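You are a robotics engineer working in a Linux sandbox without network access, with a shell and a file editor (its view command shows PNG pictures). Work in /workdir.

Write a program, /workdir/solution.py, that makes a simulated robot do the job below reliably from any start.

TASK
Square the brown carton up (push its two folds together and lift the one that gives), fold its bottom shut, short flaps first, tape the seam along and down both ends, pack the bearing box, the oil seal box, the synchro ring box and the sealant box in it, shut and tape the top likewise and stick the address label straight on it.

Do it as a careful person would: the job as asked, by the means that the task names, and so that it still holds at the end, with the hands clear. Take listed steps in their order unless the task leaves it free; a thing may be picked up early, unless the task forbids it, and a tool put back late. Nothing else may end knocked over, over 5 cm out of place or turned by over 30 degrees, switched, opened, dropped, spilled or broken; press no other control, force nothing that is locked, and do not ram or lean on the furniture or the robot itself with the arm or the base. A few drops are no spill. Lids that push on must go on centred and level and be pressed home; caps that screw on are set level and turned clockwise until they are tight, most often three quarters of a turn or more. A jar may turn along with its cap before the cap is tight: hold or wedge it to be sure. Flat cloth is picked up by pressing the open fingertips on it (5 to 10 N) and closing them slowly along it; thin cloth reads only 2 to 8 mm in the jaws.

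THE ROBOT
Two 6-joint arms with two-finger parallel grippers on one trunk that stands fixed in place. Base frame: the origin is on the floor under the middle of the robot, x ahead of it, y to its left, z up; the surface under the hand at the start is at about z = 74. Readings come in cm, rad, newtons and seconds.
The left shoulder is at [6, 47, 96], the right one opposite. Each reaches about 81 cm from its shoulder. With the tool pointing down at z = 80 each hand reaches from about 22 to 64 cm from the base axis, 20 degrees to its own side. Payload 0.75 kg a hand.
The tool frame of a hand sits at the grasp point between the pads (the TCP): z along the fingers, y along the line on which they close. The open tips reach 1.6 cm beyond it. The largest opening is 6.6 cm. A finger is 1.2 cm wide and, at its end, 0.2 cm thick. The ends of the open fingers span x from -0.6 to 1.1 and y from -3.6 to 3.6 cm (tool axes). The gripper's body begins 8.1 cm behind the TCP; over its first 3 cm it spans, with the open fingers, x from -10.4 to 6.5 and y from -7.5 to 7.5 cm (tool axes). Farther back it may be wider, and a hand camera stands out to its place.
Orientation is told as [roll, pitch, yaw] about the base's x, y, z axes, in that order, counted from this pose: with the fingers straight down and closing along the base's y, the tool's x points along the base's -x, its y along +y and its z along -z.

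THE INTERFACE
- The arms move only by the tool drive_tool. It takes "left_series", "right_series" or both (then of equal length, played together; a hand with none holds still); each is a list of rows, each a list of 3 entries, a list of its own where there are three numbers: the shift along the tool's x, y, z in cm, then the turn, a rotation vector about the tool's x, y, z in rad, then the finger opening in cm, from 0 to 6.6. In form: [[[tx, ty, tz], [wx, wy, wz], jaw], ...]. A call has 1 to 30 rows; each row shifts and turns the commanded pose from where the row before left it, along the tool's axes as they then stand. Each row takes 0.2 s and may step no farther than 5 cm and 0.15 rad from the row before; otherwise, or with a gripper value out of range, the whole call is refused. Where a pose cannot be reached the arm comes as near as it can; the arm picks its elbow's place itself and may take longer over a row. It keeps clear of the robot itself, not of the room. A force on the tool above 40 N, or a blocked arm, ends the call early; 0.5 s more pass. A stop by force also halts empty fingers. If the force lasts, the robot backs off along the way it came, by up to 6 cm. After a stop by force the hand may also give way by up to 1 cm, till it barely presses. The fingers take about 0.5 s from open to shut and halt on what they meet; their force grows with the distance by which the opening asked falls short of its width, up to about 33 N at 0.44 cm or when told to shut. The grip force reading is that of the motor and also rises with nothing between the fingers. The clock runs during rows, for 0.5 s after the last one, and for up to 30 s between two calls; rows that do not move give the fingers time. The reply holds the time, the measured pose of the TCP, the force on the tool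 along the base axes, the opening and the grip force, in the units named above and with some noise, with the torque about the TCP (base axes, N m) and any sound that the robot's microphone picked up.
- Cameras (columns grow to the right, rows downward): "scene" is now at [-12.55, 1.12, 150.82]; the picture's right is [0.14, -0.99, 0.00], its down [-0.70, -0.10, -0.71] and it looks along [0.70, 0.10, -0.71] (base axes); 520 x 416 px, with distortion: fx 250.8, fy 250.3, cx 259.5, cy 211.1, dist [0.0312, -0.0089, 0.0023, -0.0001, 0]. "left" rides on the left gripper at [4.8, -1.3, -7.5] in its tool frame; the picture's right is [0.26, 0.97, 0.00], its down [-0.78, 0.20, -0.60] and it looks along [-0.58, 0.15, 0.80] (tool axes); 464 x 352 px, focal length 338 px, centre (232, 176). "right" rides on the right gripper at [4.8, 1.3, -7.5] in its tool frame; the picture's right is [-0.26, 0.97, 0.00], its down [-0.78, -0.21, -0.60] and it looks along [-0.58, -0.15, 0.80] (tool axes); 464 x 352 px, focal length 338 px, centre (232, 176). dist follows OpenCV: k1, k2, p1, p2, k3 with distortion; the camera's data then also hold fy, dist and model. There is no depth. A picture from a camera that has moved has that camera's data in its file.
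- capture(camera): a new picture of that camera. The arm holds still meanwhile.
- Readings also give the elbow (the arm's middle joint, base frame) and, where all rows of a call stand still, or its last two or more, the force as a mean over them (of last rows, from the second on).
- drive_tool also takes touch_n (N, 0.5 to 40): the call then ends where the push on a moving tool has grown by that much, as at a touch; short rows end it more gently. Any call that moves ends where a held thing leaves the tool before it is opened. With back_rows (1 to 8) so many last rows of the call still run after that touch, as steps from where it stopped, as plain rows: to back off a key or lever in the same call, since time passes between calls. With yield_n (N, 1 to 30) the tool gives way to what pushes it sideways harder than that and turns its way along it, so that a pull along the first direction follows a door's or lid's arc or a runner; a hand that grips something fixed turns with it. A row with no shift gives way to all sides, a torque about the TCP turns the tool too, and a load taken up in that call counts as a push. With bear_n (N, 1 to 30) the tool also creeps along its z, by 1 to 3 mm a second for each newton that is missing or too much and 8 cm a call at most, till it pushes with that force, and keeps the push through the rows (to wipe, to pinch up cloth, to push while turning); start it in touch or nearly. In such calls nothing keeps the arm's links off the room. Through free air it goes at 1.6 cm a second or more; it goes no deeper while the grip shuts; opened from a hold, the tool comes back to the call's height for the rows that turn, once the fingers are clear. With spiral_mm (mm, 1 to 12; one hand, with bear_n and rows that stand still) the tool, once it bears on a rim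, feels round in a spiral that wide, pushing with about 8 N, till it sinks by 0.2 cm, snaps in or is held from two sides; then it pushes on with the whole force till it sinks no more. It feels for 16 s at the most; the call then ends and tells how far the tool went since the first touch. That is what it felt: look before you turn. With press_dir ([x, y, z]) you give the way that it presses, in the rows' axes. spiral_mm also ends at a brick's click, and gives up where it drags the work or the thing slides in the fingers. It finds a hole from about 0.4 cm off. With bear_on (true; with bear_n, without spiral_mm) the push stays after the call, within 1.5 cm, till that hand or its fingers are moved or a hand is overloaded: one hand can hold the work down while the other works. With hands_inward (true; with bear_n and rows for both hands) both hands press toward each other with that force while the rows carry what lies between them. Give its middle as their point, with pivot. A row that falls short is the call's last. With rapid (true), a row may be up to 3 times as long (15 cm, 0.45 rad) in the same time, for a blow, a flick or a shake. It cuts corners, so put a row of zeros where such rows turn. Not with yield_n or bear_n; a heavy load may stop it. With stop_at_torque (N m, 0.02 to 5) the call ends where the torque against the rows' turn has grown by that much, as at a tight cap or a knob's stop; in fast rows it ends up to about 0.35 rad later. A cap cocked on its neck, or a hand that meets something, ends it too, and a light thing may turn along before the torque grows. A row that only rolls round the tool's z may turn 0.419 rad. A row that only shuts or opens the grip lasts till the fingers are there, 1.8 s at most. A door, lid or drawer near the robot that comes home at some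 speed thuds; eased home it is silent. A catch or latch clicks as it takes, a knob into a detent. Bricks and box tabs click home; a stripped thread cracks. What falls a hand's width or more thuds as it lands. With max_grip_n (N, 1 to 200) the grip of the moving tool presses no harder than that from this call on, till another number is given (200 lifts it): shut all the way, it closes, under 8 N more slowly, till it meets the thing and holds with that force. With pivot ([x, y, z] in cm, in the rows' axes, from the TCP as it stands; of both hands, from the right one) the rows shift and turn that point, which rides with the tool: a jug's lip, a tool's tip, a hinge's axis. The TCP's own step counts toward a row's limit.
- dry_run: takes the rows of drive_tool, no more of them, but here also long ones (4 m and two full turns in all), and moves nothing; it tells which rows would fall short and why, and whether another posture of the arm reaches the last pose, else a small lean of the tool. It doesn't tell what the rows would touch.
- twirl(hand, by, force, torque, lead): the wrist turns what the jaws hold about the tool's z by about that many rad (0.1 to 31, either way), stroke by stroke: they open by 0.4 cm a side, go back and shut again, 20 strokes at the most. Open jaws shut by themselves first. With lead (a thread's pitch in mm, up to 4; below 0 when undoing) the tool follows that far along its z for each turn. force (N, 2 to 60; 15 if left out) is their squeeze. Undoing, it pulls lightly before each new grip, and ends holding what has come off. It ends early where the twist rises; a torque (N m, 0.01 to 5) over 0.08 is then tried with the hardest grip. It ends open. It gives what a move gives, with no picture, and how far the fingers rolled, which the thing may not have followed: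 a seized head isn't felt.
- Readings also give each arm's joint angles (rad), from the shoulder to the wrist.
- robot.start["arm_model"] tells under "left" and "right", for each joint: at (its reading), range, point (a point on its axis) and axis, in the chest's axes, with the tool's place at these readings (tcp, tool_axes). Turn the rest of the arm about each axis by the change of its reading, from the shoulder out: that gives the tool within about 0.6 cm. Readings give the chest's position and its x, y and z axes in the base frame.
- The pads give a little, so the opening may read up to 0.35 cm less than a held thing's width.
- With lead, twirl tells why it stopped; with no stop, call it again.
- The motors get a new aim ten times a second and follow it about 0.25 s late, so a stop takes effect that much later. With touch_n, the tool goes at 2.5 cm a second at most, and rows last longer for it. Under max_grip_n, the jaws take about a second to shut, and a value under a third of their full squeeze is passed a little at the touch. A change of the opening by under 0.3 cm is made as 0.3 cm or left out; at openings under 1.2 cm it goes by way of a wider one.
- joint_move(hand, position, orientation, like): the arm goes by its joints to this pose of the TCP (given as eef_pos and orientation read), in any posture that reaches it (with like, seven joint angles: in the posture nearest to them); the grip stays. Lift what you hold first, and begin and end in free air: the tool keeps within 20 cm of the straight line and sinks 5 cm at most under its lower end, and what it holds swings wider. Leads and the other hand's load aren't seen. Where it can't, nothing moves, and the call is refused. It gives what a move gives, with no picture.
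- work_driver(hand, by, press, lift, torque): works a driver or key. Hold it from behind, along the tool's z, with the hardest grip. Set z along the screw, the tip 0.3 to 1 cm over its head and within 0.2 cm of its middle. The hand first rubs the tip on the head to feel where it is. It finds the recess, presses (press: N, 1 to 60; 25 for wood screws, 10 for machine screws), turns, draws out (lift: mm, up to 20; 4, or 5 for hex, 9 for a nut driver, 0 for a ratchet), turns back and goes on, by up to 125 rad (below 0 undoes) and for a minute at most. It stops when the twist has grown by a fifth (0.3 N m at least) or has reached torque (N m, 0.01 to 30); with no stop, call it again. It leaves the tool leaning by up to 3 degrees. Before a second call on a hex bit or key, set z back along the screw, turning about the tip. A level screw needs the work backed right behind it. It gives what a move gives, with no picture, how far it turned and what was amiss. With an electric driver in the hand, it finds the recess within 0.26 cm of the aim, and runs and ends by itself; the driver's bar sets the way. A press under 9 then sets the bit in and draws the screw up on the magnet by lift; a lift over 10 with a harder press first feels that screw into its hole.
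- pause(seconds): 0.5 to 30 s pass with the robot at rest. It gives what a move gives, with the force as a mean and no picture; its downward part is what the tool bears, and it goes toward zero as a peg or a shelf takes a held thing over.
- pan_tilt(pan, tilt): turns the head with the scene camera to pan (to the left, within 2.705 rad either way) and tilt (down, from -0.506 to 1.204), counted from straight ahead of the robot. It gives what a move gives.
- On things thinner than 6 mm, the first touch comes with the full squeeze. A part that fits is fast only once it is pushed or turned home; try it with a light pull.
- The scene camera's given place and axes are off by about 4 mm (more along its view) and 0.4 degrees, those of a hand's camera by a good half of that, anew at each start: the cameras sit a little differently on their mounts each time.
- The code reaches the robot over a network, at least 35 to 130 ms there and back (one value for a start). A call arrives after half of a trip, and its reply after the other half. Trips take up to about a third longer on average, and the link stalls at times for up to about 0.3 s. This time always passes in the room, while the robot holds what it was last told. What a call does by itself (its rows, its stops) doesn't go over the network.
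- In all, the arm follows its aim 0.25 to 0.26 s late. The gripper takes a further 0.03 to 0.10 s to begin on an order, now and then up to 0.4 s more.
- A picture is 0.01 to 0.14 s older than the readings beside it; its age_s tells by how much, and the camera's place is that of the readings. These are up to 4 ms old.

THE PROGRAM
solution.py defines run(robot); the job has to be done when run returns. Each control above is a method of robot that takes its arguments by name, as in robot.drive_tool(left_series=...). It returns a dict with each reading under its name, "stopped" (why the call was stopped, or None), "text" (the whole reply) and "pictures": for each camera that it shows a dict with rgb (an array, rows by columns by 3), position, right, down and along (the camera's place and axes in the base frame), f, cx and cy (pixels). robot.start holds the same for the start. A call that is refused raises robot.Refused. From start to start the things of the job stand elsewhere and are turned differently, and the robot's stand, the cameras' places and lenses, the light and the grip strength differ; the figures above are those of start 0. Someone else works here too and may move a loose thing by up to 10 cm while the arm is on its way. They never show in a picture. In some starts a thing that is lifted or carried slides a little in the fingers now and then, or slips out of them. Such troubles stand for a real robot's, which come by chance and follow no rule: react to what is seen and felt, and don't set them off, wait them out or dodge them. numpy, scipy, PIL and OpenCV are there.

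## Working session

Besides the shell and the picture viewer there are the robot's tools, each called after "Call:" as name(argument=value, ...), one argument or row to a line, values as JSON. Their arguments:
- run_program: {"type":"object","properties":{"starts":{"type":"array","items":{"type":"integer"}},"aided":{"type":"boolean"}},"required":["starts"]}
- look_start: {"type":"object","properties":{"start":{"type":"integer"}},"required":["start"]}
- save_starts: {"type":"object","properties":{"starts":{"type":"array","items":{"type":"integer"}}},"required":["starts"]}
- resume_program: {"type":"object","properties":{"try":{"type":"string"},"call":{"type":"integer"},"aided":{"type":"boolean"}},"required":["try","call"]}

Start 0 reads:
clock: 0.0
left_eef_pos: [41.65, 30.2, 101.22]
left_orientation: [0.007, 0.012, -0.002]
left_contact_force: [0.2, -0.5, 0.2]
left_moment: [0.03, 0.04, 0.0]
left_finger_gap: 6.6
left_grasp_force: 0.2
left_joint angles: [0.442, 0.134, 0.0, 1.562, -0.002, 1.461, 0.438]
left_elbow: [14.99, 42.79, 124.91]
right_eef_pos: [28.3, -5.49, 104.84]
right_orientation: [-0.014, 0.007, 0.003]
right_contact_force: [0.2, 0.8, 0.4]
right_moment: [-0.04, 0.05, 0.0]
right_finger_gap: 6.6
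right_grasp_force: 0.0
right_joint angles: [1.079, 0.422, 0.0, 1.019, 0.0, 1.717, 1.073]
right_elbow: [14.38, -31.4, 120.9]
chest position: [-0.0, -0.0, 96.0]
chest axes: [[1.0, 0.0, 0.0], [0.0, 1.0, 0.0], [0.0, 0.0, 1.0]]
head pan, tilt: [0.136, 0.784]
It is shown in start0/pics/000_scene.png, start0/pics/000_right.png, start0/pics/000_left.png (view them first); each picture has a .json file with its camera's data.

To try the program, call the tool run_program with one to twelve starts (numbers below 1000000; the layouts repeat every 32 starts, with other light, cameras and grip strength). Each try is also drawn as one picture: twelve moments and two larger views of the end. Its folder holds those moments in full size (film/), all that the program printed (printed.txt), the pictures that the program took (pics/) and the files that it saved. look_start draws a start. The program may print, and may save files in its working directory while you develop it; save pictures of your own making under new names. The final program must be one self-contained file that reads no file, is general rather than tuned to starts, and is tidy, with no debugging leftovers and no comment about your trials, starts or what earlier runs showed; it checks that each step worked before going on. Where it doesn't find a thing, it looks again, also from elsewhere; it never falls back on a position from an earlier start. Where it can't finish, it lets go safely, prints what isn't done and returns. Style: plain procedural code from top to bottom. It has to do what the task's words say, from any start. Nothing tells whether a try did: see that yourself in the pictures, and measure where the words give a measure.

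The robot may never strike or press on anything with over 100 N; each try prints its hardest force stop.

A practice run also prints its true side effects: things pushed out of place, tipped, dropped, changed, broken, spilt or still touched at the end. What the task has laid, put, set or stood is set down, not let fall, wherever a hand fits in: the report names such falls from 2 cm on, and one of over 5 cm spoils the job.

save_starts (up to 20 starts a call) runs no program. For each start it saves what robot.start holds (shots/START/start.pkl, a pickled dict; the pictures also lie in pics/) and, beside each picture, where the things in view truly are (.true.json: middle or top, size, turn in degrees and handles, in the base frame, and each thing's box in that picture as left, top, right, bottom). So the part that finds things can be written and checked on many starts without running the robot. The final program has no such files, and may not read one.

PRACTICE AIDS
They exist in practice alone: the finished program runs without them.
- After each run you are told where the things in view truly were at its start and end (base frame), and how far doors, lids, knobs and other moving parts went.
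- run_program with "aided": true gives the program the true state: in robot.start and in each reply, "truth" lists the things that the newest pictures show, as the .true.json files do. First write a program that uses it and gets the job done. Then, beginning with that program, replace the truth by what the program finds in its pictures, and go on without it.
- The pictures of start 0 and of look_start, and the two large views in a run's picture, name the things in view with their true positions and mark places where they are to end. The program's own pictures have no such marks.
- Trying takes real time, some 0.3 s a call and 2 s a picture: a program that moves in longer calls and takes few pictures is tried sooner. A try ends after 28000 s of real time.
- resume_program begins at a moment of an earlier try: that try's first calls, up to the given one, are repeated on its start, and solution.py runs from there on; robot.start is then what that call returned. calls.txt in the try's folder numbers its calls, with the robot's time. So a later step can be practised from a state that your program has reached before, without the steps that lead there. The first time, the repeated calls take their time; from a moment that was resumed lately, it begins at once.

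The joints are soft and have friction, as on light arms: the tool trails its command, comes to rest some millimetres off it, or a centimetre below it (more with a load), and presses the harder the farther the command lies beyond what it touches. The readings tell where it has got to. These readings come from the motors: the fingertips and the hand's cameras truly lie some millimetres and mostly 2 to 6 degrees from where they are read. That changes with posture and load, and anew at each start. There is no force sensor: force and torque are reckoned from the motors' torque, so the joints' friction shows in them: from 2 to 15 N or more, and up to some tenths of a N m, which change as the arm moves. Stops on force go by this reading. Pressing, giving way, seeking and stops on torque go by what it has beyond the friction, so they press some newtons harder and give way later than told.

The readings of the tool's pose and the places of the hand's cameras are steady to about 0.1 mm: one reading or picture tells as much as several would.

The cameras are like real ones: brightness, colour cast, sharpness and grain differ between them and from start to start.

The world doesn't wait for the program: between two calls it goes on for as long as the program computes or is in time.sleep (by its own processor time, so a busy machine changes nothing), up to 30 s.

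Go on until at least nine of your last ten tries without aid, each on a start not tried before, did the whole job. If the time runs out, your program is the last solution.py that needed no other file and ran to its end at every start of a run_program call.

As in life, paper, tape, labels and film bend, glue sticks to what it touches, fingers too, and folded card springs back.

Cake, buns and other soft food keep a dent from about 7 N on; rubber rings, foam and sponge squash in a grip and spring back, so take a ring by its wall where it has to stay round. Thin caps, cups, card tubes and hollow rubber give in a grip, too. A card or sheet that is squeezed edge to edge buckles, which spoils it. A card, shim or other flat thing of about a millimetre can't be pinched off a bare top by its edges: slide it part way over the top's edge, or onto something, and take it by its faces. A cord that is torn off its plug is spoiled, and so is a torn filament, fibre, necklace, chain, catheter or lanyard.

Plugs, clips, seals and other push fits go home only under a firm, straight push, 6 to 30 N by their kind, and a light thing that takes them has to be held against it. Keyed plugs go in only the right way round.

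```bash
cd /workdir; ls -laR . | head -50; nproc; free -g; python3 -c "import numpy, scipy, cv2, PIL; print(numpy.__version__, scipy.__version__, cv2.__version__, PIL.__version__)"; python3 --version
```

```text
.:
total 16
drwxr-xr-x  4 agent agent 4096 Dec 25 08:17 .
drwxr-xr-x 22 root  root  4096 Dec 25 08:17 ..
drwxr-xr-x  2 agent agent 4096 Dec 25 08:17 pics
drwxr-xr-x  3 agent agent 4096 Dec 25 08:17 start0

./pics:
total 8
drwxr-xr-x 2 agent agent 4096 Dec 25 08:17 .
drwxr-xr-x 4 agent agent 4096 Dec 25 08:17 ..

./start0:
total 12
drwxr-xr-x 3 agent agent 4096 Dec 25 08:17 .
drwxr-xr-x 4 agent agent 4096 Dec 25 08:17 ..
drwxr-xr-x 2 agent agent 4096 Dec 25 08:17 pics

./start0/pics:
total 824
drwxr-xr-x 2 agent agent   4096 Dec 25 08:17 .
drwxr-xr-x 3 agent agent   4096 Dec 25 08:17 ..
-rw-r--r-- 1 agent agent    193 Jan  1  1970 000_left.json
-rw-r--r-- 1 agent agent 257826 Jan  1  1970 000_left.png
-rw-r--r-- 1 agent agent    198 Jan  1  1970 000_right.json
-rw-r--r-- 1 agent agent 239056 Jan  1  1970 000_right.png
-rw-r--r-- 1 agent agent    274 Jan  1  1970 000_scene.json
-rw-r--r-- 1 agent agent 322339 Jan  1  1970 000_scene.png
2
               total        used        free      shared  buff/cache   available
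Mem:               3           0           3           0           0           3
Swap:              0           0           0
2.3.5 1.16.1 4.12.0 12.3.0
Python 3.13.15
```

View /workdir/start0/pics/000_scene.png

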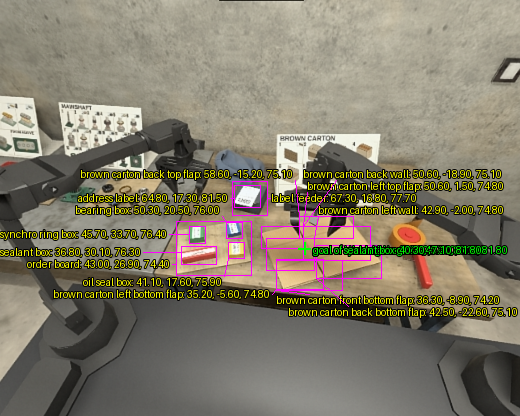

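View /workdir/start0/pics/000_right.png

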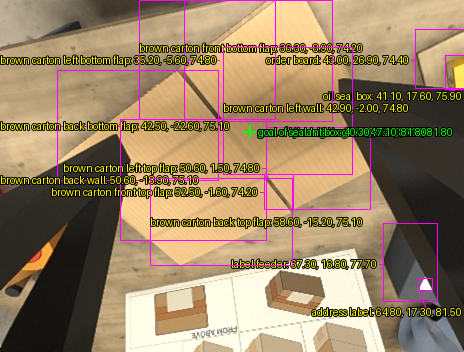

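View /workdir/start0/pics/000_left.png

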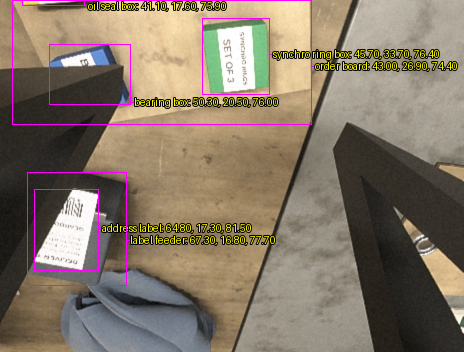

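Call:
save_starts(
  starts=[0,1,2,3,4,5,6,7,8,9,10,11,12,13,14,15],
)

```text
shots/0: start.pkl, pics/000_scene.true.json, pics/000_right.true.json, pics/000_left.true.json
shots/1: start.pkl, pics/000_scene.true.json, pics/000_right.true.json, pics/000_left.true.json
shots/2: start.pkl, pics/000_scene.true.json, pics/000_right.true.json, pics/000_left.true.json
shots/3: start.pkl, pics/000_scene.true.json, pics/000_right.true.json, pics/000_left.true.json
shots/4: start.pkl, pics/000_scene.true.json, pics/000_right.true.json, pics/000_left.true.json
shots/5: start.pkl, pics/000_scene.true.json, pics/000_right.true.json, pics/000_left.true.json
shots/6: start.pkl, pics/000_scene.true.json, pics/000_right.true.json, pics/000_left.true.json
shots/7: start.pkl, pics/000_scene.true.json, pics/000_right.true.json, pics/000_left.true.json
shots/8: start.pkl, pics/000_scene.true.json, pics/000_right.true.json, pics/000_left.true.json
shots/9: start.pkl, pics/000_scene.true.json, pics/000_right.true.json, pics/000_left.true.json
shots/10: start.pkl, pics/000_scene.true.json, pics/000_right.true.json, pics/000_left.true.json
shots/11: start.pkl, pics/000_scene.true.json, pics/000_right.true.json, pics/000_left.true.json
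shots/12: start.pkl, pics/000_scene.true.json, pics/000_right.true.json, pics/000_left.true.json
shots/13: start.pkl, pics/000_scene.true.json, pics/000_right.true.json, pics/000_left.true.json
shots/14: start.pkl, pics/000_scene.true.json, pics/000_right.true.json, pics/000_left.true.json
shots/15: start.pkl, pics/000_scene.true.json, pics/000_right.true.json, pics/000_left.true.json
```

```bash
cd /workdir; cat start0/pics/*.json; ls -R shots | head -30
```

```text
{"position": [37.09, 28.92, 108.7], "right": [-0.254, 0.9671, 0.0101], "down": [0.783, 0.1995, 0.5892], "along": [0.5677, 0.1577, -0.8079], "f": 338.0, "cx": 232.0, "cy": 176.0, "age_s": 0.042}{"position": [23.62, -4.19, 112.42], "right": [0.2524, 0.9675, -0.0161], "down": [0.7804, -0.1938, 0.5946], "along": [0.5721, -0.1626, -0.8038], "f": 338.0, "cx": 232.0, "cy": 176.0, "age_s": 0.047}{"position": [-12.55, 1.12, 150.82], "right": [0.1357, -0.9907, 0.0], "down": [-0.6997, -0.0959, -0.708], "along": [0.7014, 0.0961, -0.7062], "f": 250.8, "cx": 259.5, "cy": 211.1, "fy": 250.3, "dist": [0.0312, -0.0089, 0.0023, -0.0001, 0], "model": "radial", "age_s": 0.046}shots:
0
1
10
11
12
13
14
15
2
3
4
5
6
7
8
9

shots/0:
pics
start.pkl

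shots/0/pics:
000_left.json
000_left.png
000_left.true.json
000_right.json
000_right.png
000_right.true.json
000_scene.json
```

```bash
cd /workdir; python3 -c "
import json,pickle
d=json.load(open('shots/0/pics/000_scene.true.json'))
print(type(d))
for t in (d if isinstance(d,list) else d.items()): print(t)
s=pickle.load(open('shots/0/start.pkl','rb'))
for k,v in s.items():
    if k=='pictures': print(k,{c:list(p.keys()) for c,p in v.items()})
    else: print(k,v)
"
python3 -c "
from PIL import Image
im=Image.open('/workdir/shots/0/pics/000_scene.png'); im.crop((130,110,480,330)).resize((1400,880),Image.LANCZOS).save('/workdir/pics/a.png')
"
```

```text
<class 'dict'>
('time_s', 0.0)
('things', [{'name': 'bearing box', 'centre': [50.3, 20.5, 76.0], 'size': [5.2, 5.2, 2.2], 'yaw': 23.0, 'tilt': 0, 'foot_top_z': [74.9, 77.1], 'box': [226, 222, 242, 238]}, {'name': 'brown carton inside', 'top': [40.3, -7.1, 81.8], 'size': [20.8, 13.8], 'yaw': -66.0}, {'name': 'oil seal box', 'centre': [41.1, 17.6, 75.9], 'size': [5.5, 5.5, 2.0], 'yaw': 14.0, 'tilt': 0, 'foot_top_z': [74.9, 76.9], 'box': [228, 242, 244, 258]}, {'name': 'synchro ring box', 'centre': [45.7, 33.7, 76.4], 'size': [5.6, 5.6, 3.0], 'yaw': 16.0, 'tilt': 0, 'foot_top_z': [74.9, 77.9], 'box': [189, 226, 205, 243]}, {'name': 'sealant box', 'centre': [36.8, 30.1, 76.3], 'size': [11.5, 3.4, 2.8], 'yaw': 111.0, 'tilt': 0, 'foot_top_z': [74.9, 77.7], 'box': [181, 246, 216, 264]}, {'name': 'address label', 'centre': [64.8, 17.3, 81.5], 'size': [7.6, 11.4, 0.0], 'yaw': -101.0, 'tilt': 0, 'foot_top_z': [81.4, 81.6], 'box': [234, 185, 260, 207]}, {'name': 'order board', 'centre': [43.0, 26.9, 74.4], 'size': [20.0, 26.0, 0.9], 'yaw': 19.0, 'tilt': 0, 'foot_top_z': [74.0, 74.9], 'box': [176, 221, 251, 275]}, {'name': 'brown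 carton left bottom flap', 'centre': [35.2, -5.6, 74.8], 'handles': [[33.5, -9.0, 74.9]], 'moves': 'turns', 'axis': [0.41, -0.91, 0.03], 'pivot': [38.7, -4.0, 74.8], 'now': 0.0, 'shut_open': [90.0, 0.0], 'box': [276, 259, 323, 289]}, {'name': 'brown carton front bottom flap', 'centre': [36.3, -8.9, 74.2], 'handles': [[32.1, -6.9, 74.2]], 'moves': 'turns', 'axis': [-0.41, 0.91, 0.0], 'pivot': [39.8, -7.3, 74.2], 'now': 0.0, 'shut_open': [90.0, 0.0], 'box': [276, 260, 342, 290]}, {'name': 'brown carton left wall', 'centre': [42.9, -2.0, 74.8], 'moves': 'turns', 'axis': [-0.91, -0.41, 0.0], 'pivot': [46.0, -8.9, 74.9], 'now': 2.0, 'shut_open': [90.0, 0.0], 'box': [266, 238, 314, 270]}, {'name': 'brown carton back bottom flap', 'centre': [42.5, -22.6, 75.1], 'handles': [[41.2, -27.0, 75.1]], 'moves': 'turns', 'axis': [0.41, -0.91, 0.0], 'pivot': [45.9, -21.0, 75.1], 'now': 0.0, 'shut_open': [90.0, 0.0], 'box': [316, 245, 381, 278]}, {'name': 'label feeder', 'centre': [67.3, 16.8, 77.7], 'size': [12.0, 11.8, 7.5], 'yaw': -101.0, 'tilt': 0, 'foot_top_z': [74.0, 81.5], 'box': [232, 181, 267, 215]}, {'name': 'brown carton left top flap', 'centre': [50.6, 1.5, 74.8], 'handles': [[53.4, 2.7, 74.8]], 'moves': 'turns', 'axis': [-0.41, 0.91, -0.03], 'pivot': [47.2, -0.1, 74.8], 'now': 0.0, 'shut_open': [90.0, 0.0], 'box': [261, 226, 303, 248]}, {'name': 'brown carton front top flap', 'centre': [52.5, -1.6, 74.2], 'handles': [[55.2, -0.3, 74.2]], 'moves': 'turns', 'axis': [0.41, -0.91, 0.0], 'pivot': [49.0, -3.2, 74.2], 'now': 0.0, 'shut_open': [90.0, 0.0]}, {'name': 'brown carton back wall', 'centre': [50.6, -18.9, 75.1], 'moves': 'turns', 'axis': [-0.91, -0.41, 0.0], 'pivot': [55.1, -28.9, 74.9], 'now': 178.0, 'shut_open': [90.0, 0.0], 'box': [303, 226, 370, 260]}, {'name': 'brown carton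 back top flap', 'centre': [58.6, -15.2, 75.1], 'handles': [[61.4, -14.0, 75.1]], 'moves': 'turns', 'axis': [-0.41, 0.91, 0.0], 'pivot': [55.2, -16.8, 75.1], 'now': 0.0, 'shut_open': [90.0, 0.0], 'box': [299, 216, 353, 238]}])
stopped None
text clock: 0.0
left_eef_pos: [41.65, 30.2, 101.22]
left_orientation: [0.007, 0.012, -0.002]
left_contact_force: [0.2, -0.5, 0.2]
left_moment: [0.03, 0.04, 0.0]
left_finger_gap: 6.6
left_grasp_force: 0.2
left_joint angles: [0.442, 0.134, 0.0, 1.562, -0.002, 1.461, 0.438]
left_elbow: [14.99, 42.79, 124.91]
right_eef_pos: [28.3, -5.49, 104.84]
right_orientation: [-0.014, 0.007, 0.003]
right_contact_force: [0.2, 0.8, 0.4]
right_moment: [-0.04, 0.05, 0.0]
right_finger_gap: 6.6
right_grasp_force: 0.0
right_joint angles: [1.079, 0.422, 0.0, 1.019, 0.0, 1.717, 1.073]
right_elbow: [14.38, -31.4, 120.9]
chest position: [-0.0, -0.0, 96.0]
chest axes: [[1.0, 0.0, 0.0], [0.0, 1.0, 0.0], [0.0, 0.0, 1.0]]
head pan, tilt: [0.136, 0.784]
clock 0.0
left_eef_pos [41.65, 30.2, 101.22]
left_orientation [0.007, 0.012, -0.002]
left_contact_force [0.2, -0.5, 0.2]
left_moment [0.03, 0.04, 0.0]
left_finger_gap 6.6
left_grasp_force 0.2
left_joint angles [0.442, 0.134, 0.0, 1.562, -0.002, 1.461, 0.438]
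left_elbow [14.99, 42.79, 124.91]
right_eef_pos [28.3, -5.49, 104.84]
right_orientation [-0.014, 0.007, 0.003]
right_contact_force [0.2, 0.8, 0.4]
right_moment [-0.04, 0.05, 0.0]
right_finger_gap 6.6
right_grasp_force 0.0
right_joint angles [1.079, 0.422, 0.0, 1.019, 0.0, 1.717, 1.073]
right_elbow [14.38, -31.4, 120.9]
chest position [-0.0, -0.0, 96.0]
chest axes [[1.0, 0.0, 0.0], [0.0, 1.0, 0.0], [0.0, 0.0, 1.0]]
head pan, tilt [0.136, 0.784]
pictures {'scene': ['position', 'right', 'down', 'along', 'f', 'cx', 'cy', 'fy', 'dist', 'model', 'age_s', 'rgb'], 'right': ['position', 'right', 'down', 'along', 'f', 'cx', 'cy', 'age_s', 'rgb'], 'left': ['position', 'right', 'down', 'along', 'f', 'cx', 'cy', 'age_s', 'rgb']}
arm_model {'left': {'at': [0.44104, 0.13422, 0.0, 1.5619, -0.00157, 1.46014, 0.4379], 'range': [[-3.05433, 3.05433], [-1.81514, 1.22173], [0.0, 0.0], [0.03491, 3.10669], [-3.05433, 3.05433], [-1.8326, 2.19911], [-3.05433, 3.05433]], 'point': [[6.0, 47.0, -4.8], [6.0, 47.0, 0.0], [6.0, 47.0, 0.0], [14.97, 42.77, 28.93], [32.91, 34.29, 26.43], [41.88, 30.06, 25.18], [41.75, 30.14, 14.71]], 'axis': [[0.0, 0.0, -1.0], [0.4269, 0.9043, 0.0], [0.0, 0.0, 0.0], [0.4269, 0.9043, 0.0], [-0.8972, 0.4236, 0.125], [0.4271, 0.9042, 0.0015], [0.0126, -0.0076, 0.9999]], 'slides': [False, False, False, False, False, False, False], 'tcp': [41.64, 30.21, 5.21], 'tool_axes': [[-0.9999, 0.0025, 0.0118], [0.0026, 1.0, 0.0076], [-0.0118, 0.0076, -0.9999]]}, 'right': {'at': [1.07792, 0.42202, 0.0, 1.01875, -0.00052, 1.71723, 1.0739], 'range': [[-3.05433, 3.05433], [-1.81514, 1.22173], [0.0, 0.0], [0.03491, 3.10669], [-3.05433, 3.05433], [-1.8326, 2.19911], [-3.05433, 3.05433]], 'point': [[6.0, -47.0, -4.8], [6.0, -47.0, 0.0], [6.0, -47.0, 0.0], [14.39, -31.39, 24.93], [23.77, -13.92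, 27.52], [28.46, -5.18, 28.82], [28.38, -5.34, 18.35]], 'axis': [[0.0, 0.0, 1.0], [-0.881, 0.4732, 0.0], [0.0, 0.0, 0.0], [-0.881, 0.4732, 0.0], [0.4692, 0.8735, 0.1296], [-0.8809, 0.4733, -0.0005], [-0.0074, -0.0147, -0.9999]], 'slides': [False, False, False, False, False, False, False], 'tcp': [28.32, -5.48, 8.85], 'tool_axes': [[-1.0, -0.0031, 0.0066], [-0.0032, 0.9999, -0.0147], [-0.0066, -0.0147, -0.9999]]}}
```

View /workdir/pics/a.png

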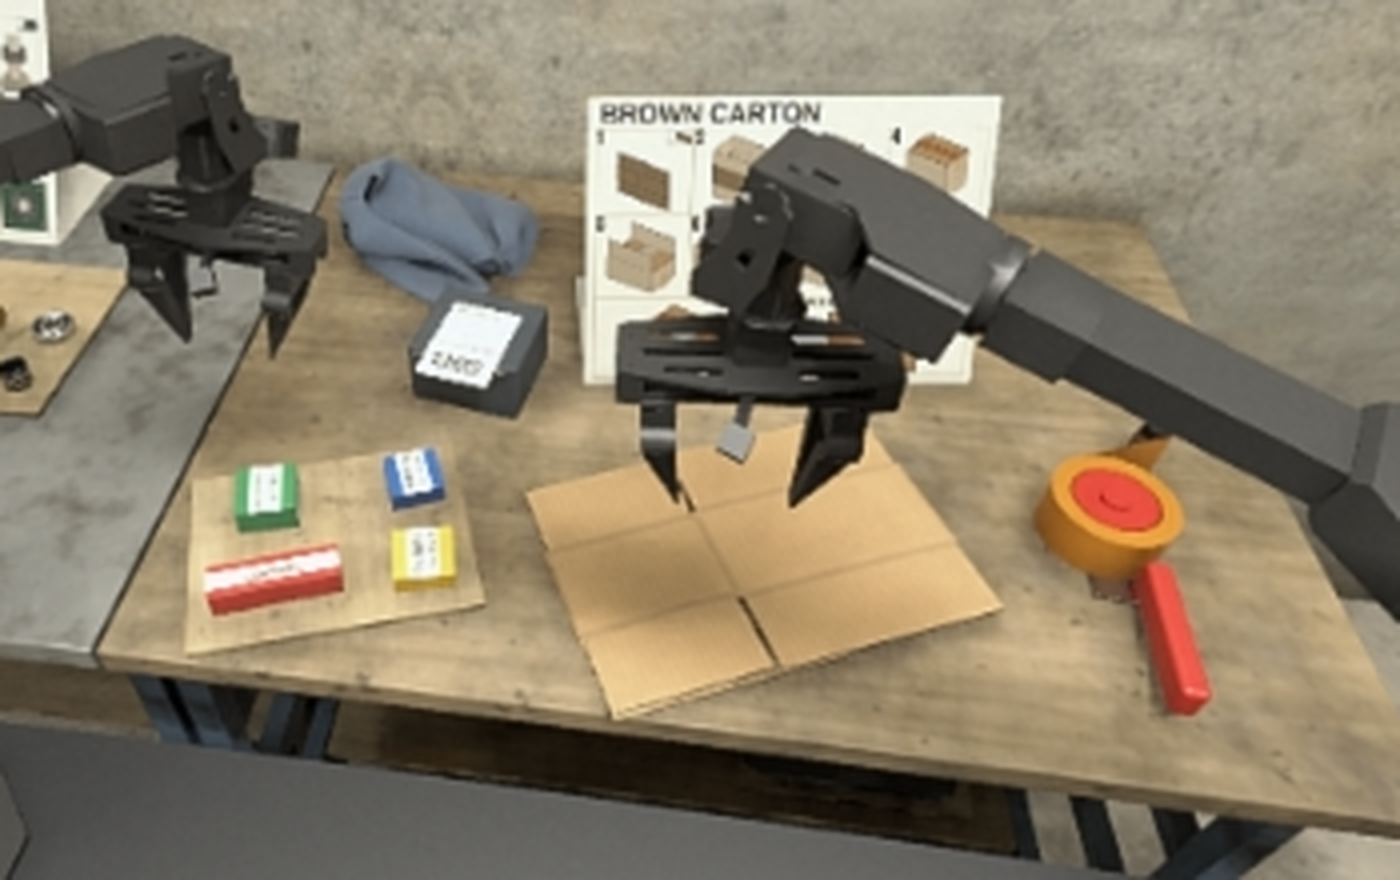

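Call:
save_starts(
  starts=[16,17,18,19,20,21,22,23,24,25,26,27,28,29,30,31],
)

```text
shots/16: start.pkl, pics/000_scene.true.json, pics/000_right.true.json, pics/000_left.true.json
shots/17: start.pkl, pics/000_scene.true.json, pics/000_right.true.json, pics/000_left.true.json
shots/18: start.pkl, pics/000_scene.true.json, pics/000_right.true.json, pics/000_left.true.json
shots/19: start.pkl, pics/000_scene.true.json, pics/000_right.true.json, pics/000_left.true.json
shots/20: start.pkl, pics/000_scene.true.json, pics/000_right.true.json, pics/000_left.true.json
shots/21: start.pkl, pics/000_scene.true.json, pics/000_right.true.json, pics/000_left.true.json
shots/22: start.pkl, pics/000_scene.true.json, pics/000_right.true.json, pics/000_left.true.json
shots/23: start.pkl, pics/000_scene.true.json, pics/000_right.true.json, pics/000_left.true.json
shots/24: start.pkl, pics/000_scene.true.json, pics/000_right.true.json, pics/000_left.true.json
shots/25: start.pkl, pics/000_scene.true.json, pics/000_right.true.json, pics/000_left.true.json
shots/26: start.pkl, pics/000_scene.true.json, pics/000_right.true.json, pics/000_left.true.json
shots/27: start.pkl, pics/000_scene.true.json, pics/000_right.true.json, pics/000_left.true.json
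shots/28: start.pkl, pics/000_scene.true.json, pics/000_right.true.json, pics/000_left.true.json
shots/29: start.pkl, pics/000_scene.true.json, pics/000_right.true.json, pics/000_left.true.json
shots/30: start.pkl, pics/000_scene.true.json, pics/000_right.true.json, pics/000_left.true.json
shots/31: start.pkl, pics/000_scene.true.json, pics/000_right.true.json, pics/000_left.true.json
```

```bash
cd /workdir; python3 -c "
from PIL import Image,ImageDraw
W=Image.new('RGB',(4*480,4*300))
for i in range(16):
    im=Image.open(f'shots/{i}/pics/000_scene.png').crop((70,100,470,350)).resize((480,300),Image.LANCZOS)
    ImageDraw.Draw(im).text((5,5),str(i),fill=(255,0,0))
    W.paste(im,((i%4)*480,(i//4)*300))
W.save('pics/a.png')
"
```

```text
(no output)
```

View /workdir/pics/a.png

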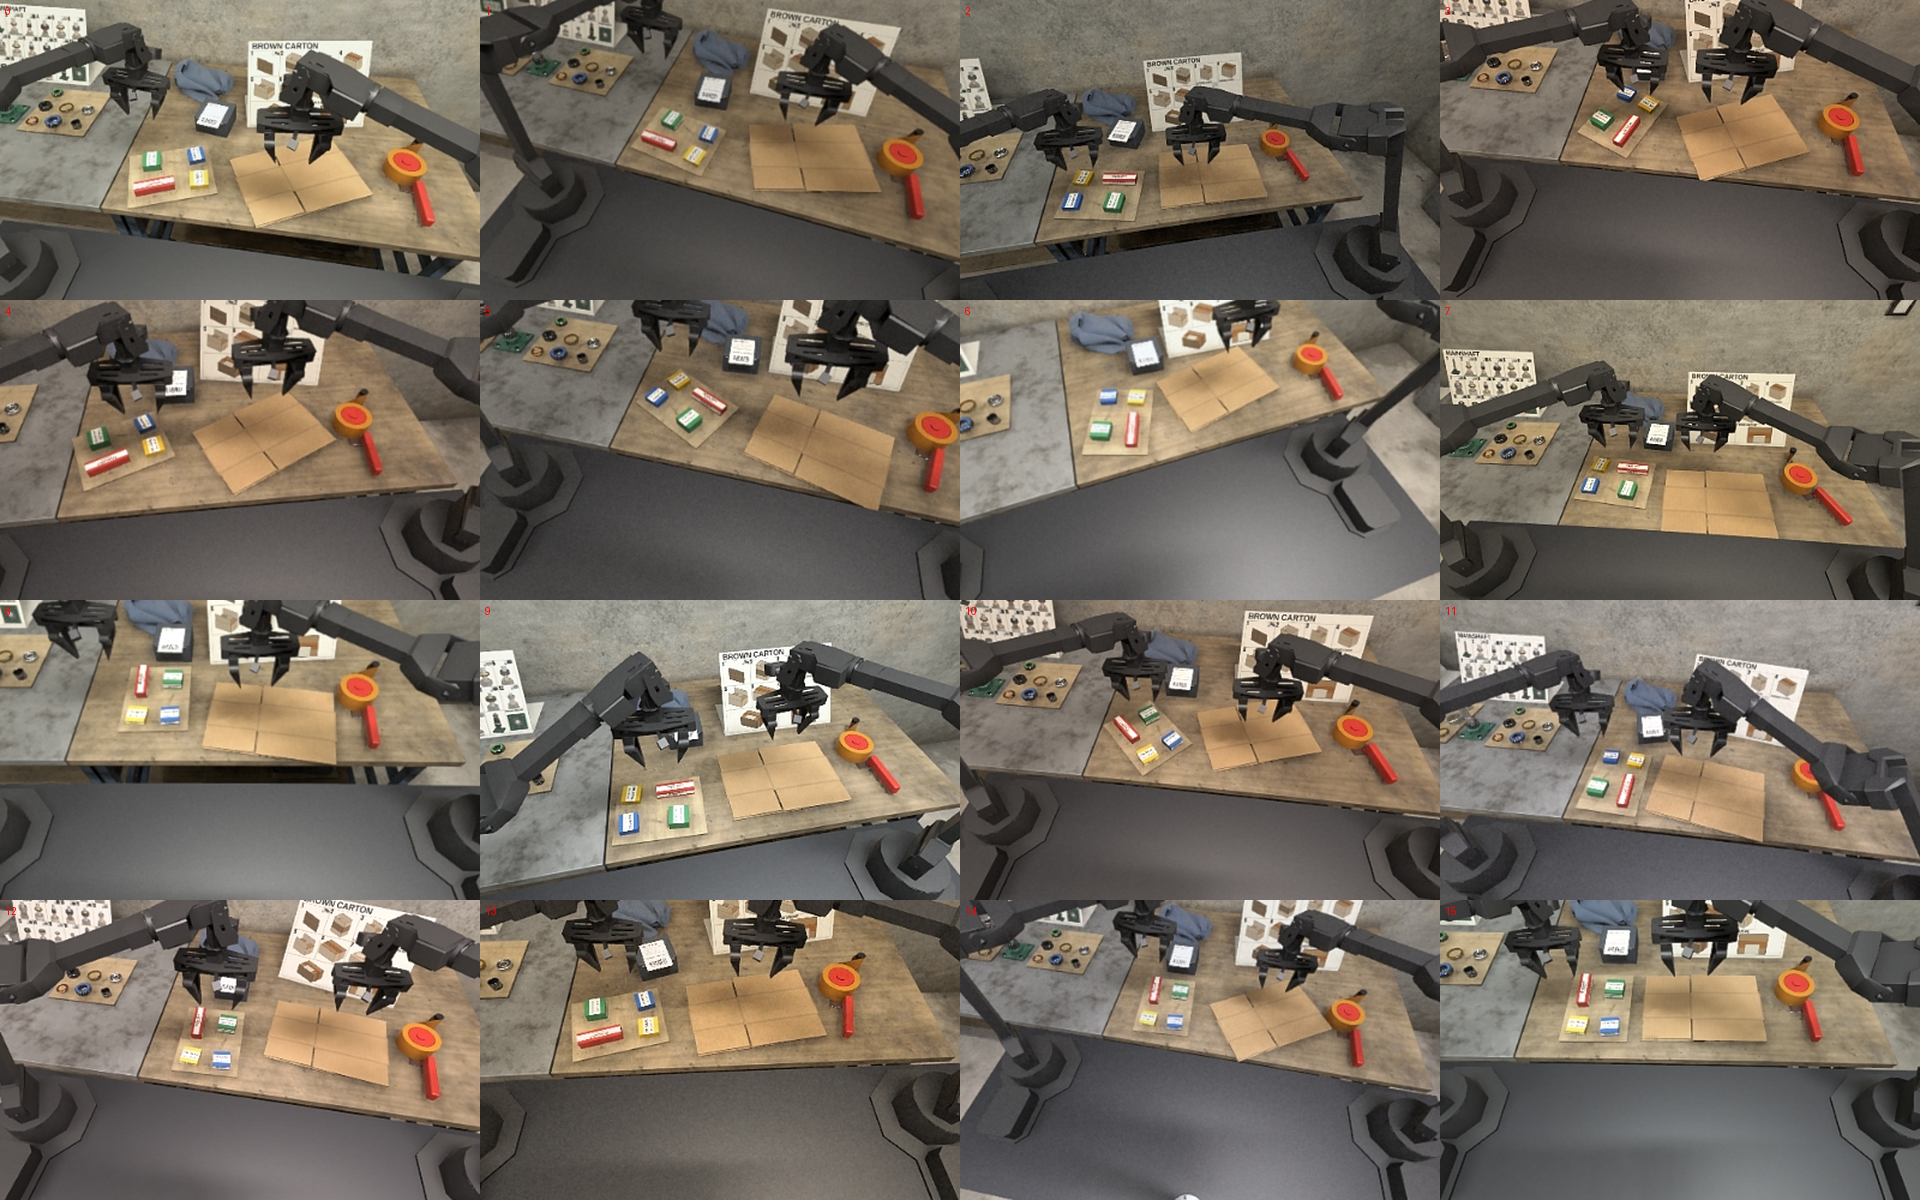

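```bash
cd /workdir; python3 -c "
import json,pickle
names=set()
for i in range(32):
    T={}
    for c in ('scene','left','right'):
        for t in json.load(open(f'shots/{i}/pics/000_{c}.true.json'))['things']: T[t['name']]=t
    names|=set(T)
    s=pickle.load(open(f'shots/{i}/start.pkl','rb'))
    def f(n,k='centre'):
        t=T.get(n)
        return '-' if t is None else '%s %s'%(t[k],t.get('yaw'))
    print(i,f('brown carton inside','top'),'|',f('order board'),'|',f('label feeder'),'|',f('address label'),'|',[ (n,T[n]['centre'],T[n].get('yaw')) for n in T if 'tape' in n], s['pictures']['scene']['position'], s['pictures']['scene']['f'])
print(names)
"
```

```text
0 [40.3, -7.1, 81.8] -66.0 | [43.0, 26.9, 74.4] 19.0 | [67.3, 16.8, 77.7] -101.0 | [64.8, 17.3, 81.5] -101.0 | [] [-12.55   1.12 150.82] 250.8
1 [37.8, -8.2, 81.8] -75.0 | [38.7, 27.6, 74.4] -9.0 | [60.6, 22.1, 77.7] -86.0 | [58.0, 22.0, 81.5] -86.0 | [] [-13.4    2.15 149.89] 233.6
2 [41.6, -10.2, 81.8] -92.0 | [43.0, 20.2, 74.4] 169.0 | - | [66.8, 13.3, 81.5] -111.0 | [] [-12.45  -1.24 151.04] 214.3
3 [33.1, -11.9, 81.8] -68.0 | [42.4, 22.1, 74.4] 66.0 | - | [64.0, 16.6, 81.5] -85.0 | [] [-13.55   0.87 149.36] 227.4
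4 [37.4, -12.9, 81.8] -65.0 | [44.4, 24.7, 74.4] 21.0 | - | [64.0, 8.7, 81.5] -92.0 | [] [-13.08  -0.75 149.95] 259.7
5 [35.5, -11.2, 81.8] -105.0 | [43.7, 21.2, 74.4] 152.0 | - | [64.3, 7.8, 81.5] -85.0 | [] [-13.76   1.6  149.27] 254.1
6 [40.4, -26.5, 81.8] -78.0 | - | - | [62.8, -11.3, 81.5] -92.0 | [] [-14.13  -2.21 149.05] 228.3
7 [28.8, -5.5, 81.8] -91.0 | [39.9, 23.2, 74.4] 175.0 | - | [58.7, 9.4, 81.5] -94.0 | [] [-12.45   0.55 150.9 ] 201.6
8 [39.2, -4.4, 81.8] -99.0 | [51.2, 22.0, 74.4] -89.0 | [72.1, 18.4, 77.7] -91.0 | [69.5, 18.5, 81.5] -91.0 | [] [-1.3500e+01  4.0000e-02  1.4936e+02] 262.7
9 [38.0, -27.5, 81.8] -90.0 | [37.6, 4.0, 74.4] 178.0 | - | [63.4, -7.0, 81.5] -90.0 | [] [-12.51  -1.5  151.02] 244.1
10 [40.6, -9.4, 81.8] -72.0 | [41.6, 22.1, 74.4] -45.0 | - | [63.9, 12.6, 81.5] -91.0 | [] [-13.27   0.83 149.7 ] 225.8
11 [35.1, 1.7, 81.8] -100.0 | [39.8, 25.3, 74.4] 87.0 | - | [61.5, 16.0, 81.5] -76.0 | [] [-12.48   0.94 150.93] 216.2
12 [43.3, -14.3, 81.8] -98.0 | [40.5, 14.9, 74.4] -88.0 | - | [61.7, 11.3, 81.5] -91.0 | [('red tape gun', [44.4, -49.7, 76.9], -9.0)] [-13.29   1.19 149.74] 238.3
13 [36.5, -9.3, 81.8] -83.0 | [39.1, 22.8, 74.4] 12.0 | [61.3, 12.8, 77.7] -73.0 | [58.8, 12.1, 81.5] -73.0 | [] [-13.67  -0.37 149.18] 261.3
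14 [34.8, -14.4, 81.8] -60.0 | [41.0, 19.7, 74.4] -87.0 | - | [60.6, 17.4, 81.5] -90.0 | [('red tape gun', [42.1, -45.1, 76.9], -3.0)] [-13.98   1.29 148.97] 204.6
15 [38.0, -2.5, 81.8] -90.0 | [42.0, 22.5, 74.4] -90.0 | [66.0, 18.0, 77.7] -90.0 | [63.4, 18.0, 81.5] -90.0 | [] [-1.382e+01  1.400e-01  1.490e+02] 244.6
16 [35.7, -7.6, 81.8] -89.0 | [41.8, 15.9, 74.4] -93.0 | - | [65.6, 9.2, 81.5] -87.0 | [] [-12.23   0.58 151.34] 201.9
17 [38.6, -10.5, 81.8] -81.0 | [45.1, 21.5, 74.4] 157.0 | - | [65.4, 9.8, 81.5] -97.0 | [] [-12.83   1.75 150.55] 267.9
18 [35.4, -19.1, 81.8] -94.0 | [41.1, 12.2, 74.4] 159.0 | - | [63.4, 5.2, 81.5] -109.0 | [] [-12.11   1.35 151.76] 196.8
19 [33.2, -12.3, 81.8] -102.0 | [41.1, 14.9, 74.4] -8.0 | - | [59.2, 7.5, 81.5] -87.0 | [] [-13.72   1.01 149.19] 241.7
20 [37.8, -10.3, 81.8] -113.0 | [40.7, 16.7, 74.4] -91.0 | - | [61.2, 11.9, 81.5] -83.0 | [] [-13.99   0.25 148.84] 227.2
21 [40.8, -10.8, 81.8] -107.0 | [43.8, 20.0, 74.4] 94.0 | [65.4, 10.5, 77.7] -95.0 | [62.8, 10.7, 81.5] -95.0 | [] [-13.51  -1.17 149.46] 202.3
22 [41.7, -6.5, 81.8] -99.0 | [43.3, 17.1, 74.4] -91.0 | - | [62.8, 11.7, 81.5] -88.0 | [] [-14.25   2.19 148.93] 198.4
23 [35.9, -28.2, 81.8] -104.0 | [41.8, 3.4, 74.4] 114.0 | [67.4, -10.0, 77.7] -86.0 | [64.8, -10.2, 81.5] -86.0 | [] [-12.2   -0.28 151.36] 216.8
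24 [36.6, -10.3, 81.8] -86.0 | [37.8, 23.2, 74.4] -17.0 | - | [59.4, 8.3, 81.5] -62.0 | [] [-1.2540e+01 -1.4000e-01  1.5072e+02] 267.5
25 [37.4, -7.9, 81.8] -102.0 | [42.3, 16.6, 74.4] -89.0 | - | [62.7, 12.9, 81.5] -97.0 | [] [-13.73  -0.73 149.14] 198.9
26 [32.6, -27.0, 81.8] -85.0 | [38.8, 8.1, 74.4] -90.0 | [63.0, -6.4, 77.7] -83.0 | [60.4, -6.8, 81.5] -83.0 | [] [-13.43  -2.9  150.19] 217.7
27 [34.8, -16.1, 81.8] -54.0 | [41.7, 14.4, 74.4] -103.0 | [64.7, 12.5, 77.7] -96.0 | [62.1, 12.8, 81.5] -96.0 | [] [-12.67   0.84 150.56] 256.0
28 [36.7, -31.6, 81.8] -65.0 | [40.9, 4.6, 74.4] 130.0 | - | [65.1, -12.2, 81.5] -84.0 | [('red tape gun', [42.8, -62.9, 76.9], -1.0)] [-12.65  -1.   150.64] 202.7
29 [39.6, -9.3, 81.8] -85.0 | [42.8, 23.1, 74.4] -62.0 | - | [65.0, 9.4, 81.5] -84.0 | [] [-12.65   1.77 150.86] 232.9
30 [39.6, -8.5, 81.8] -93.0 | [44.6, 20.8, 74.4] 31.0 | - | [69.0, 17.2, 81.5] -80.0 | [] [-12.55   2.26 151.26] 241.1
31 [42.4, -6.9, 81.8] -101.0 | [41.4, 19.1, 74.4] 83.0 | - | [60.9, 16.6, 81.5] -89.0 | [] [-13.51   1.24 149.47] 250.5
{'bearing box', 'order board', 'brown carton back wall', 'brown carton left bottom flap', 'brown carton left wall', 'oil seal box', 'sealant box', 'brown carton back top flap', 'needle bearing', 'brown carton back bottom flap', 'blue-ringed gear', 'right gear board', 'brown carton inside', 'label feeder', 'synchro ring box', 'brown carton left top flap', 'address label', 'red tape gun', 'brown carton front top flap', 'brown carton', 'brown carton front bottom flap'}
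```

```bash
mkdir -p /workdir/dev && cd /workdir && cat > dev/base0.py <<'EOF'
import numpy as np, cv2, pickle
from scipy.spatial.transform import Rotation as Rot
np.set_printoptions(precision=2, suppress=True, linewidth=160)
R0 = np.diag([-1.0, 1.0, -1.0])
def rpy2R(o): return Rot.from_euler('xyz', o).as_matrix() @ R0
def R2rpy(R): return Rot.from_matrix(R @ R0).as_euler('xyz')
S = {}
def pose(h):
    r = S['r']; return np.array(r[h+'_eef_pos'], float), rpy2R(r[h+'_orientation'])
def note(r):
    S['r'] = r
    return r
def goto(robot, h, p, R, jaw=6.6, **kw):
    p0, R0_ = pose(h)
    p = np.array(p, float)
    w = Rot.from_matrix(R0_.T @ R).as_rotvec()
    n = int(max(1, np.ceil(np.linalg.norm(p-p0)/3.0), np.ceil(np.linalg.norm(w)/0.12)))
    rows = []; Rc = R0_
    for i in range(n):
        rows.append([list(Rc.T @ (p-p0)/n), list(w/n), jaw]); Rc = Rc @ Rot.from_rotvec(w/n).as_matrix()
    r = note(robot.drive_tool(**{h+'_series': rows}, **kw))
    p1, R1 = pose(h)
    print(h, 'to', p, 'got', p1, 'rot err', np.degrees(Rot.from_matrix(R1 @ R.T).as_rotvec()), r['stopped'], r[h+'_contact_force'], list(r['pictures']))
    return r
EOF
cat dev/base0.py > solution.py; cat >> solution.py <<'EOF'
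def run(robot):
    note(robot.start)
    print([a for a in dir(robot) if not a.startswith('_')])
    r = goto(robot,'left',[35,40,105],rpy2R([0,0,0]))
    print(r['text']); print(r.keys())
    goto(robot,'right',[35,-45,105],rpy2R([0,0,0]))
    for k in range(3):
        note(robot.drive_tool(right_series=[[[0,0,0],[0,0,0],6.6]])); print(pose('right')[0], S['r']['clock'])
    r=robot.capture(camera='scene'); print(r['text'])
    robot.capture(camera='right')
    goto(robot,'right',[38,-45,92],rpy2R([0,0.4,0]))
    robot.capture(camera='right')
    goto(robot,'right',[45,-20,100],rpy2R([0,-0.3,0]))
    goto(robot,'right',[55,-13,97],rpy2R([0,-0.5,0.15]))
    robot.capture(camera='right')
    goto(robot,'right',[62,-6,94],rpy2R([0,-0.6,0.15]))
    robot.capture(camera='right')
    goto(robot,'right',[62,-22,94],rpy2R([0,-0.6,0.15]))
    robot.capture(camera='right')
    goto(robot,'left',[55,20,92],rpy2R([0,-0.1,-0.2]))
    robot.capture(camera='left')
    r=robot.dry_run(right_series=[[[0,0,50],[0,0,0],6.6]]); print(r['text'])
    r=robot.pause(seconds=0.5); print(r['text'])
EOF
```

```text
(no output)
```

Call:
run_program(
  starts=[0],
  aided=true,
)

```text
start 0: the program ran to its end; ended at 20 s after 20 calls; force stops 0; side effects: none; picture: runs/003_start0/film.png
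truly, at the start (base frame, cm): bearing box middle [50.3, 20.5, 76.0], turned 23.0 degrees; brown carton inside top [40.3, -7.1, 81.8], turned -66.0 degrees; oil seal box middle [41.1, 17.6, 75.9], turned 14.0 degrees; synchro ring box middle [45.7, 33.7, 76.4], turned 16.0 degrees; sealant box middle [36.8, 30.1, 76.3], turned 111.0 degrees; address label middle [64.8, 17.3, 81.5], turned -101.0 degrees; order board middle [43.0, 26.9, 74.4], turned 19.0 degrees; brown carton left bottom flap middle [35.2, -5.6, 74.8], turned to 0.0 degrees (shut 90.0, open 0.0); brown carton front bottom flap middle [36.3, -8.9, 74.2], turned to 0.0 degrees (shut 90.0, open 0.0); brown carton left wall middle [42.9, -2.0, 74.8], turned to 2.0 degrees (shut 90.0, open 0.0); brown carton back bottom flap middle [42.5, -22.6, 75.1], turned to 0.0 degrees (shut 90.0, open 0.0); label feeder middle [67.3, 16.8, 77.7], turned -101.0 degrees; brown carton left top flap middle [50.6, 1.5, 74.8], turned to 0.0 degrees (shut 90.0, open 0.0); brown carton front top flap middle [52.5, -1.6, 74.2], turned to 0.0 degrees (shut 90.0, open 0.0); brown carton back wall middle [50.6, -18.9, 75.1], turned to 178.0 degrees (shut 90.0, open 0.0); brown carton back top flap middle [58.6, -15.2, 75.1], turned to 0.0 degrees (shut 90.0, open 0.0)
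truly, at the end (base frame, cm): bearing box middle [50.3, 20.5, 76.0], turned 23.0 degrees; brown carton inside top [40.3, -7.1, 81.8], turned -66.0 degrees; oil seal box middle [41.1, 17.6, 75.9], turned 14.0 degrees; synchro ring box middle [45.7, 33.7, 76.4], turned 16.0 degrees; sealant box middle [36.8, 30.1, 76.3], turned 111.0 degrees; address label middle [64.8, 17.3, 81.5], turned -101.0 degrees; brown carton back top flap middle [58.6, -15.2, 75.1], turned to 0.0 degrees (shut 90.0, open 0.0); label feeder middle [67.3, 16.8, 77.7], turned -101.0 degrees; brown carton back wall middle [50.6, -18.9, 75.1], turned to 178.0 degrees (shut 90.0, open 0.0); carton leaflet middle [80.2, -14.2, 87.3], turned -82.0 degrees; order board middle [43.0, 26.9, 74.4], turned 19.0 degrees; brown carton back bottom flap middle [42.5, -22.6, 75.1], turned to 0.0 degrees (shut 90.0, open 0.0); brown carton left top flap middle [50.6, 1.5, 74.8], turned to 0.0 degrees (shut 90.0, open 0.0); brown carton front top flap middle [52.5, -1.6, 74.2], turned to 0.0 degrees (shut 90.0, open 0.0); red tape gun middle [50.2, -44.9, 76.9], turned -4.0 degrees; brown carton left wall middle [42.9, -2.0, 74.8], turned to 2.0 degrees (shut 90.0, open 0.0)
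truly, parts that move: brown carton left bottom flap turns from 90 (shut) to 0 (open) degrees: 0 at the start, 0 to 0 on the way, 0 at the end; brown carton front bottom flap turns from 90 (shut) to 0 (open) degrees: 0 at the start, 0 to 0 on the way, 0 at the end; brown carton left wall turns from 90 (shut) to 0 (open) degrees: 2 at the start, 2 to 2 on the way, 2 at the end; brown carton back bottom flap turns from 90 (shut) to 0 (open) degrees: 0 at the start, 0 to 0 on the way, 0 at the end; brown carton left top flap turns from 90 (shut) to 0 (open) degrees: 0 at the start, 0 to 0 on the way, 0 at the end; brown carton front top flap turns from 90 (shut) to 0 (open) degrees: 0 at the start, 0 to 0 on the way, 0 at the end; brown carton back wall turns from 90 (shut) to 0 (open) degrees: 178 at the start, 178 to 178 on the way, 178 at the end; brown carton back top flap turns from 90 (shut) to 0 (open) degrees: 0 at the start, 0 to 0 on the way, 0 at the end
073]
right_elbow: [14.38, -31.4, 120.9]
left joints allow a turn about the tool's z of: [3.142, -2.793]
chest position: [-0.0, -0.0, 96.0]
chest axes: [[1.0, 0.0, 0.0], [0.0, 1.0, 0.0], [0.0, 0.0, 1.0]]
head pan, tilt: [0.136, 0.784]
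dict_keys(['stopped', 'text', 'clock', 'left_eef_pos', 'left_orientation', 'left_contact_force', 'left_moment', 'left_finger_gap', 'left_grasp_force', 'left_joint angles', 'left_elbow', 'right_eef_pos', 'right_orientation', 'right_contact_force', 'right_moment', 'right_finger_gap', 'right_grasp_force', 'right_joint angles', 'right_elbow', "left joints allow a turn about the tool's z of", 'chest position', 'chest axes', 'head pan, tilt', 'truth', 'pictures'])
right to [ 35. -45. 105.] got [ 35.05 -44.97 104.78] rot err [ 0.57  0.63 -0.12] None [7.3, 0.6, 2.4] []
[ 35.04 -44.96 104.78] 5.7
[ 35.04 -44.96 104.78] 6.5
[ 35.03 -44.96 104.77] 7.2
taken
right to [ 38. -45.  92.] got [ 37.84 -44.95  92.05] rot err [ 0.37 -0.52 -0.04] None [-8.1, 0.2, -1.0] []
right to [ 45. -20. 100.] got [ 44.75 -20.17  99.93] rot err [-0.77  0.57  0.45] None [-7.4, -5.8, -2.7] []
right to [ 55. -13.  97.] got [ 55.14 -13.18  97.02] rot err [-0.11  0.04 -0.86] None [-10.6, -7.5, -1.9] []
right to [62. -6. 94.] got [61.08 -6.79 94.5 ] rot err [-0.13  0.85  0.52] None [-6.5, -7.1, -0.2] []
right to [ 62. -22.  94.] got [ 62.02 -21.94  92.52] rot err [-0.12  0.85 -0.52] None [13.3, 6.9, -1.4] []
left to [55. 20. 92.] got [54.8  19.98 92.3 ] rot err [0.12 0.03 0.18] None [-12.3, 6.8, -2.7] []
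right hand would fall short: row 1 (row 1: joint 2 at its end (1 is at the shoulder); short by 32.7 cm and 0.0 rad; no clear posture reaches the last pose from here)
clock: 20.4
left_eef_pos: [54.86, 19.96, 92.38]
left_orientation: [0.002, -0.101, -0.197]
left_contact_force: [-12.3, 7.7, -2.0]
left_mean force: [-12.94, 7.27, -1.79]
left_moment: [-0.18, -0.16, 0.0]
left_finger_gap: 6.6
left_grasp_force: 0.1
left_joint angles: [0.518, 0.709, 0.0, 0.949, -0.035, 1.388, 0.325]
left_elbow: [26.9, 35.1, 114.92]
right_eef_pos: [61.93, -21.92, 92.52]
right_orientation: [0.0, -0.585, 0.143]
right_contact_force: [13.0, 6.5, -1.2]
right_mean force: [12.67, 6.77, -1.66]
right_moment: [-0.08, 0.16, -0.01]
right_finger_gap: 6.6
right_grasp_force: 0.0
right_joint angles: [0.48, 0.602, 0.0, 1.244, -0.269, 0.756, 0.482]
right_elbow: [25.4, -36.9, 117.31]
chest position: [-0.0, -0.0, 96.0]
chest axes: [[1.0, 0.0, 0.0], [0.0, 1.0, 0.0], [0.0, 0.0, 1.0]]
head pan, tilt: [0.136, 0.784]
```

```bash
cd /workdir; ls runs/003_start0 runs/003_start0/*/; head -c 1500 runs/003_start0/printed.txt; cat runs/003_start0/calls.txt | cut -c1-200
```

```text
runs/003_start0:
calls.txt
film
film.png
pics
printed.txt
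solution.py

runs/003_start0/film/:
00_0s.png
01_0s.png
02_6s.png
03_6s.png
04_7s.png
05_7s.png
06_13s.png
07_13s.png
08_19s.png
09_19s.png
10_20s.png
11_20s.png

runs/003_start0/pics/:
000_left.json
000_left.png
000_right.json
000_right.png
000_scene.json
000_scene.png
007_scene.json
007_scene.png
008_right.json
008_right.png
010_right.json
010_right.png
014_right.json
014_right.png
016_right.json
016_right.png
018_right.json
018_right.png
021_left.json
021_left.png
['Refused', 'start']
left to [ 35.  40. 105.] got [ 35.3   39.95 104.98] rot err [0. 0. 0.] None [6.8, -1.4, 2.9] []
clock: 1.6
left_eef_pos: [35.3, 39.95, 104.98]
left_orientation: [0.0, 0.0, 0.0]
left_contact_force: [6.8, -1.4, 2.9]
left_moment: [-0.04, -0.24, 0.02]
left_finger_gap: 6.6
left_grasp_force: 0.1
left_joint angles: [0.237, -0.188, 0.0, 1.815, 0.0, 1.518, 0.236]
left_elbow: [6.21, 46.98, 126.59]
right_eef_pos: [28.29, -5.48, 104.84]
right_orientation: [-0.014, 0.007, 0.003]
right_contact_force: [-0.8, -2.5, -3.4]
right_moment: [0.15, -0.21, -0.03]
right_finger_gap: 6.6
right_grasp_force: 0.1
right_joint angles: [1.079, 0.422, 0.0, 1.019, 0.0, 1.717, 1.073]
right_elbow: [14.38, -31.4, 120.9]
left joints allow a turn about the tool's z of: [3.142, -2.793]
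chest position: [-0.0, -0.0, 96.0]
chest axes: [[1.0, 0.0, 0.0], [0.0, 1.0, 0.0], [0.0, 0.0, 1.0]]
head pan, tilt: [0.136, 0.784]
dict_keys(['stopped', 'text', 'clock', 'left_eef_pos', 'left_orientation', 'left_contact_force', 'left_moment', 'left_finger_gap', 'left_grasp_force', 'left_joint angles', 'left_elbow', 'right_eef_pos', 'right_orientation', 'right_contact_force', 'right_moment', 'right_finger_gap', 'right_grasp_force', 'right_joint angles', 'right_elbow', "left joints allow a turn about the tool's z of", 'chest position', 'chest axes', 'head pan, tilt', 'truth', 'pictures'])
right to [ 35. -45. 105.] got [ 35.05 -44.97 104.78] rot err [ 0.57  0.63 -0.12] None [7.3, 0.6, 2.4] []
[ 35.04 -44.96 104.78] 5.1 1.6 s drive_tool
2 5.0 s drive_tool
3 5.7 s drive_tool
4 6.5 s drive_tool
5 7.2 s drive_tool
6 7.3 s capture
7 7.3 s capture
8 8.9 s drive_tool
9 9.0 s capture
10 11.5 s drive_tool
11 13.1 s drive_tool
12 13.1 s capture
13 14.6 s drive_tool
14 14.6 s capture
15 16.4 s drive_tool
16 16.4 s capture
17 19.2 s drive_tool
18 19.3 s capture
19 19.3 s dry_run
20 20.4 s pause
```

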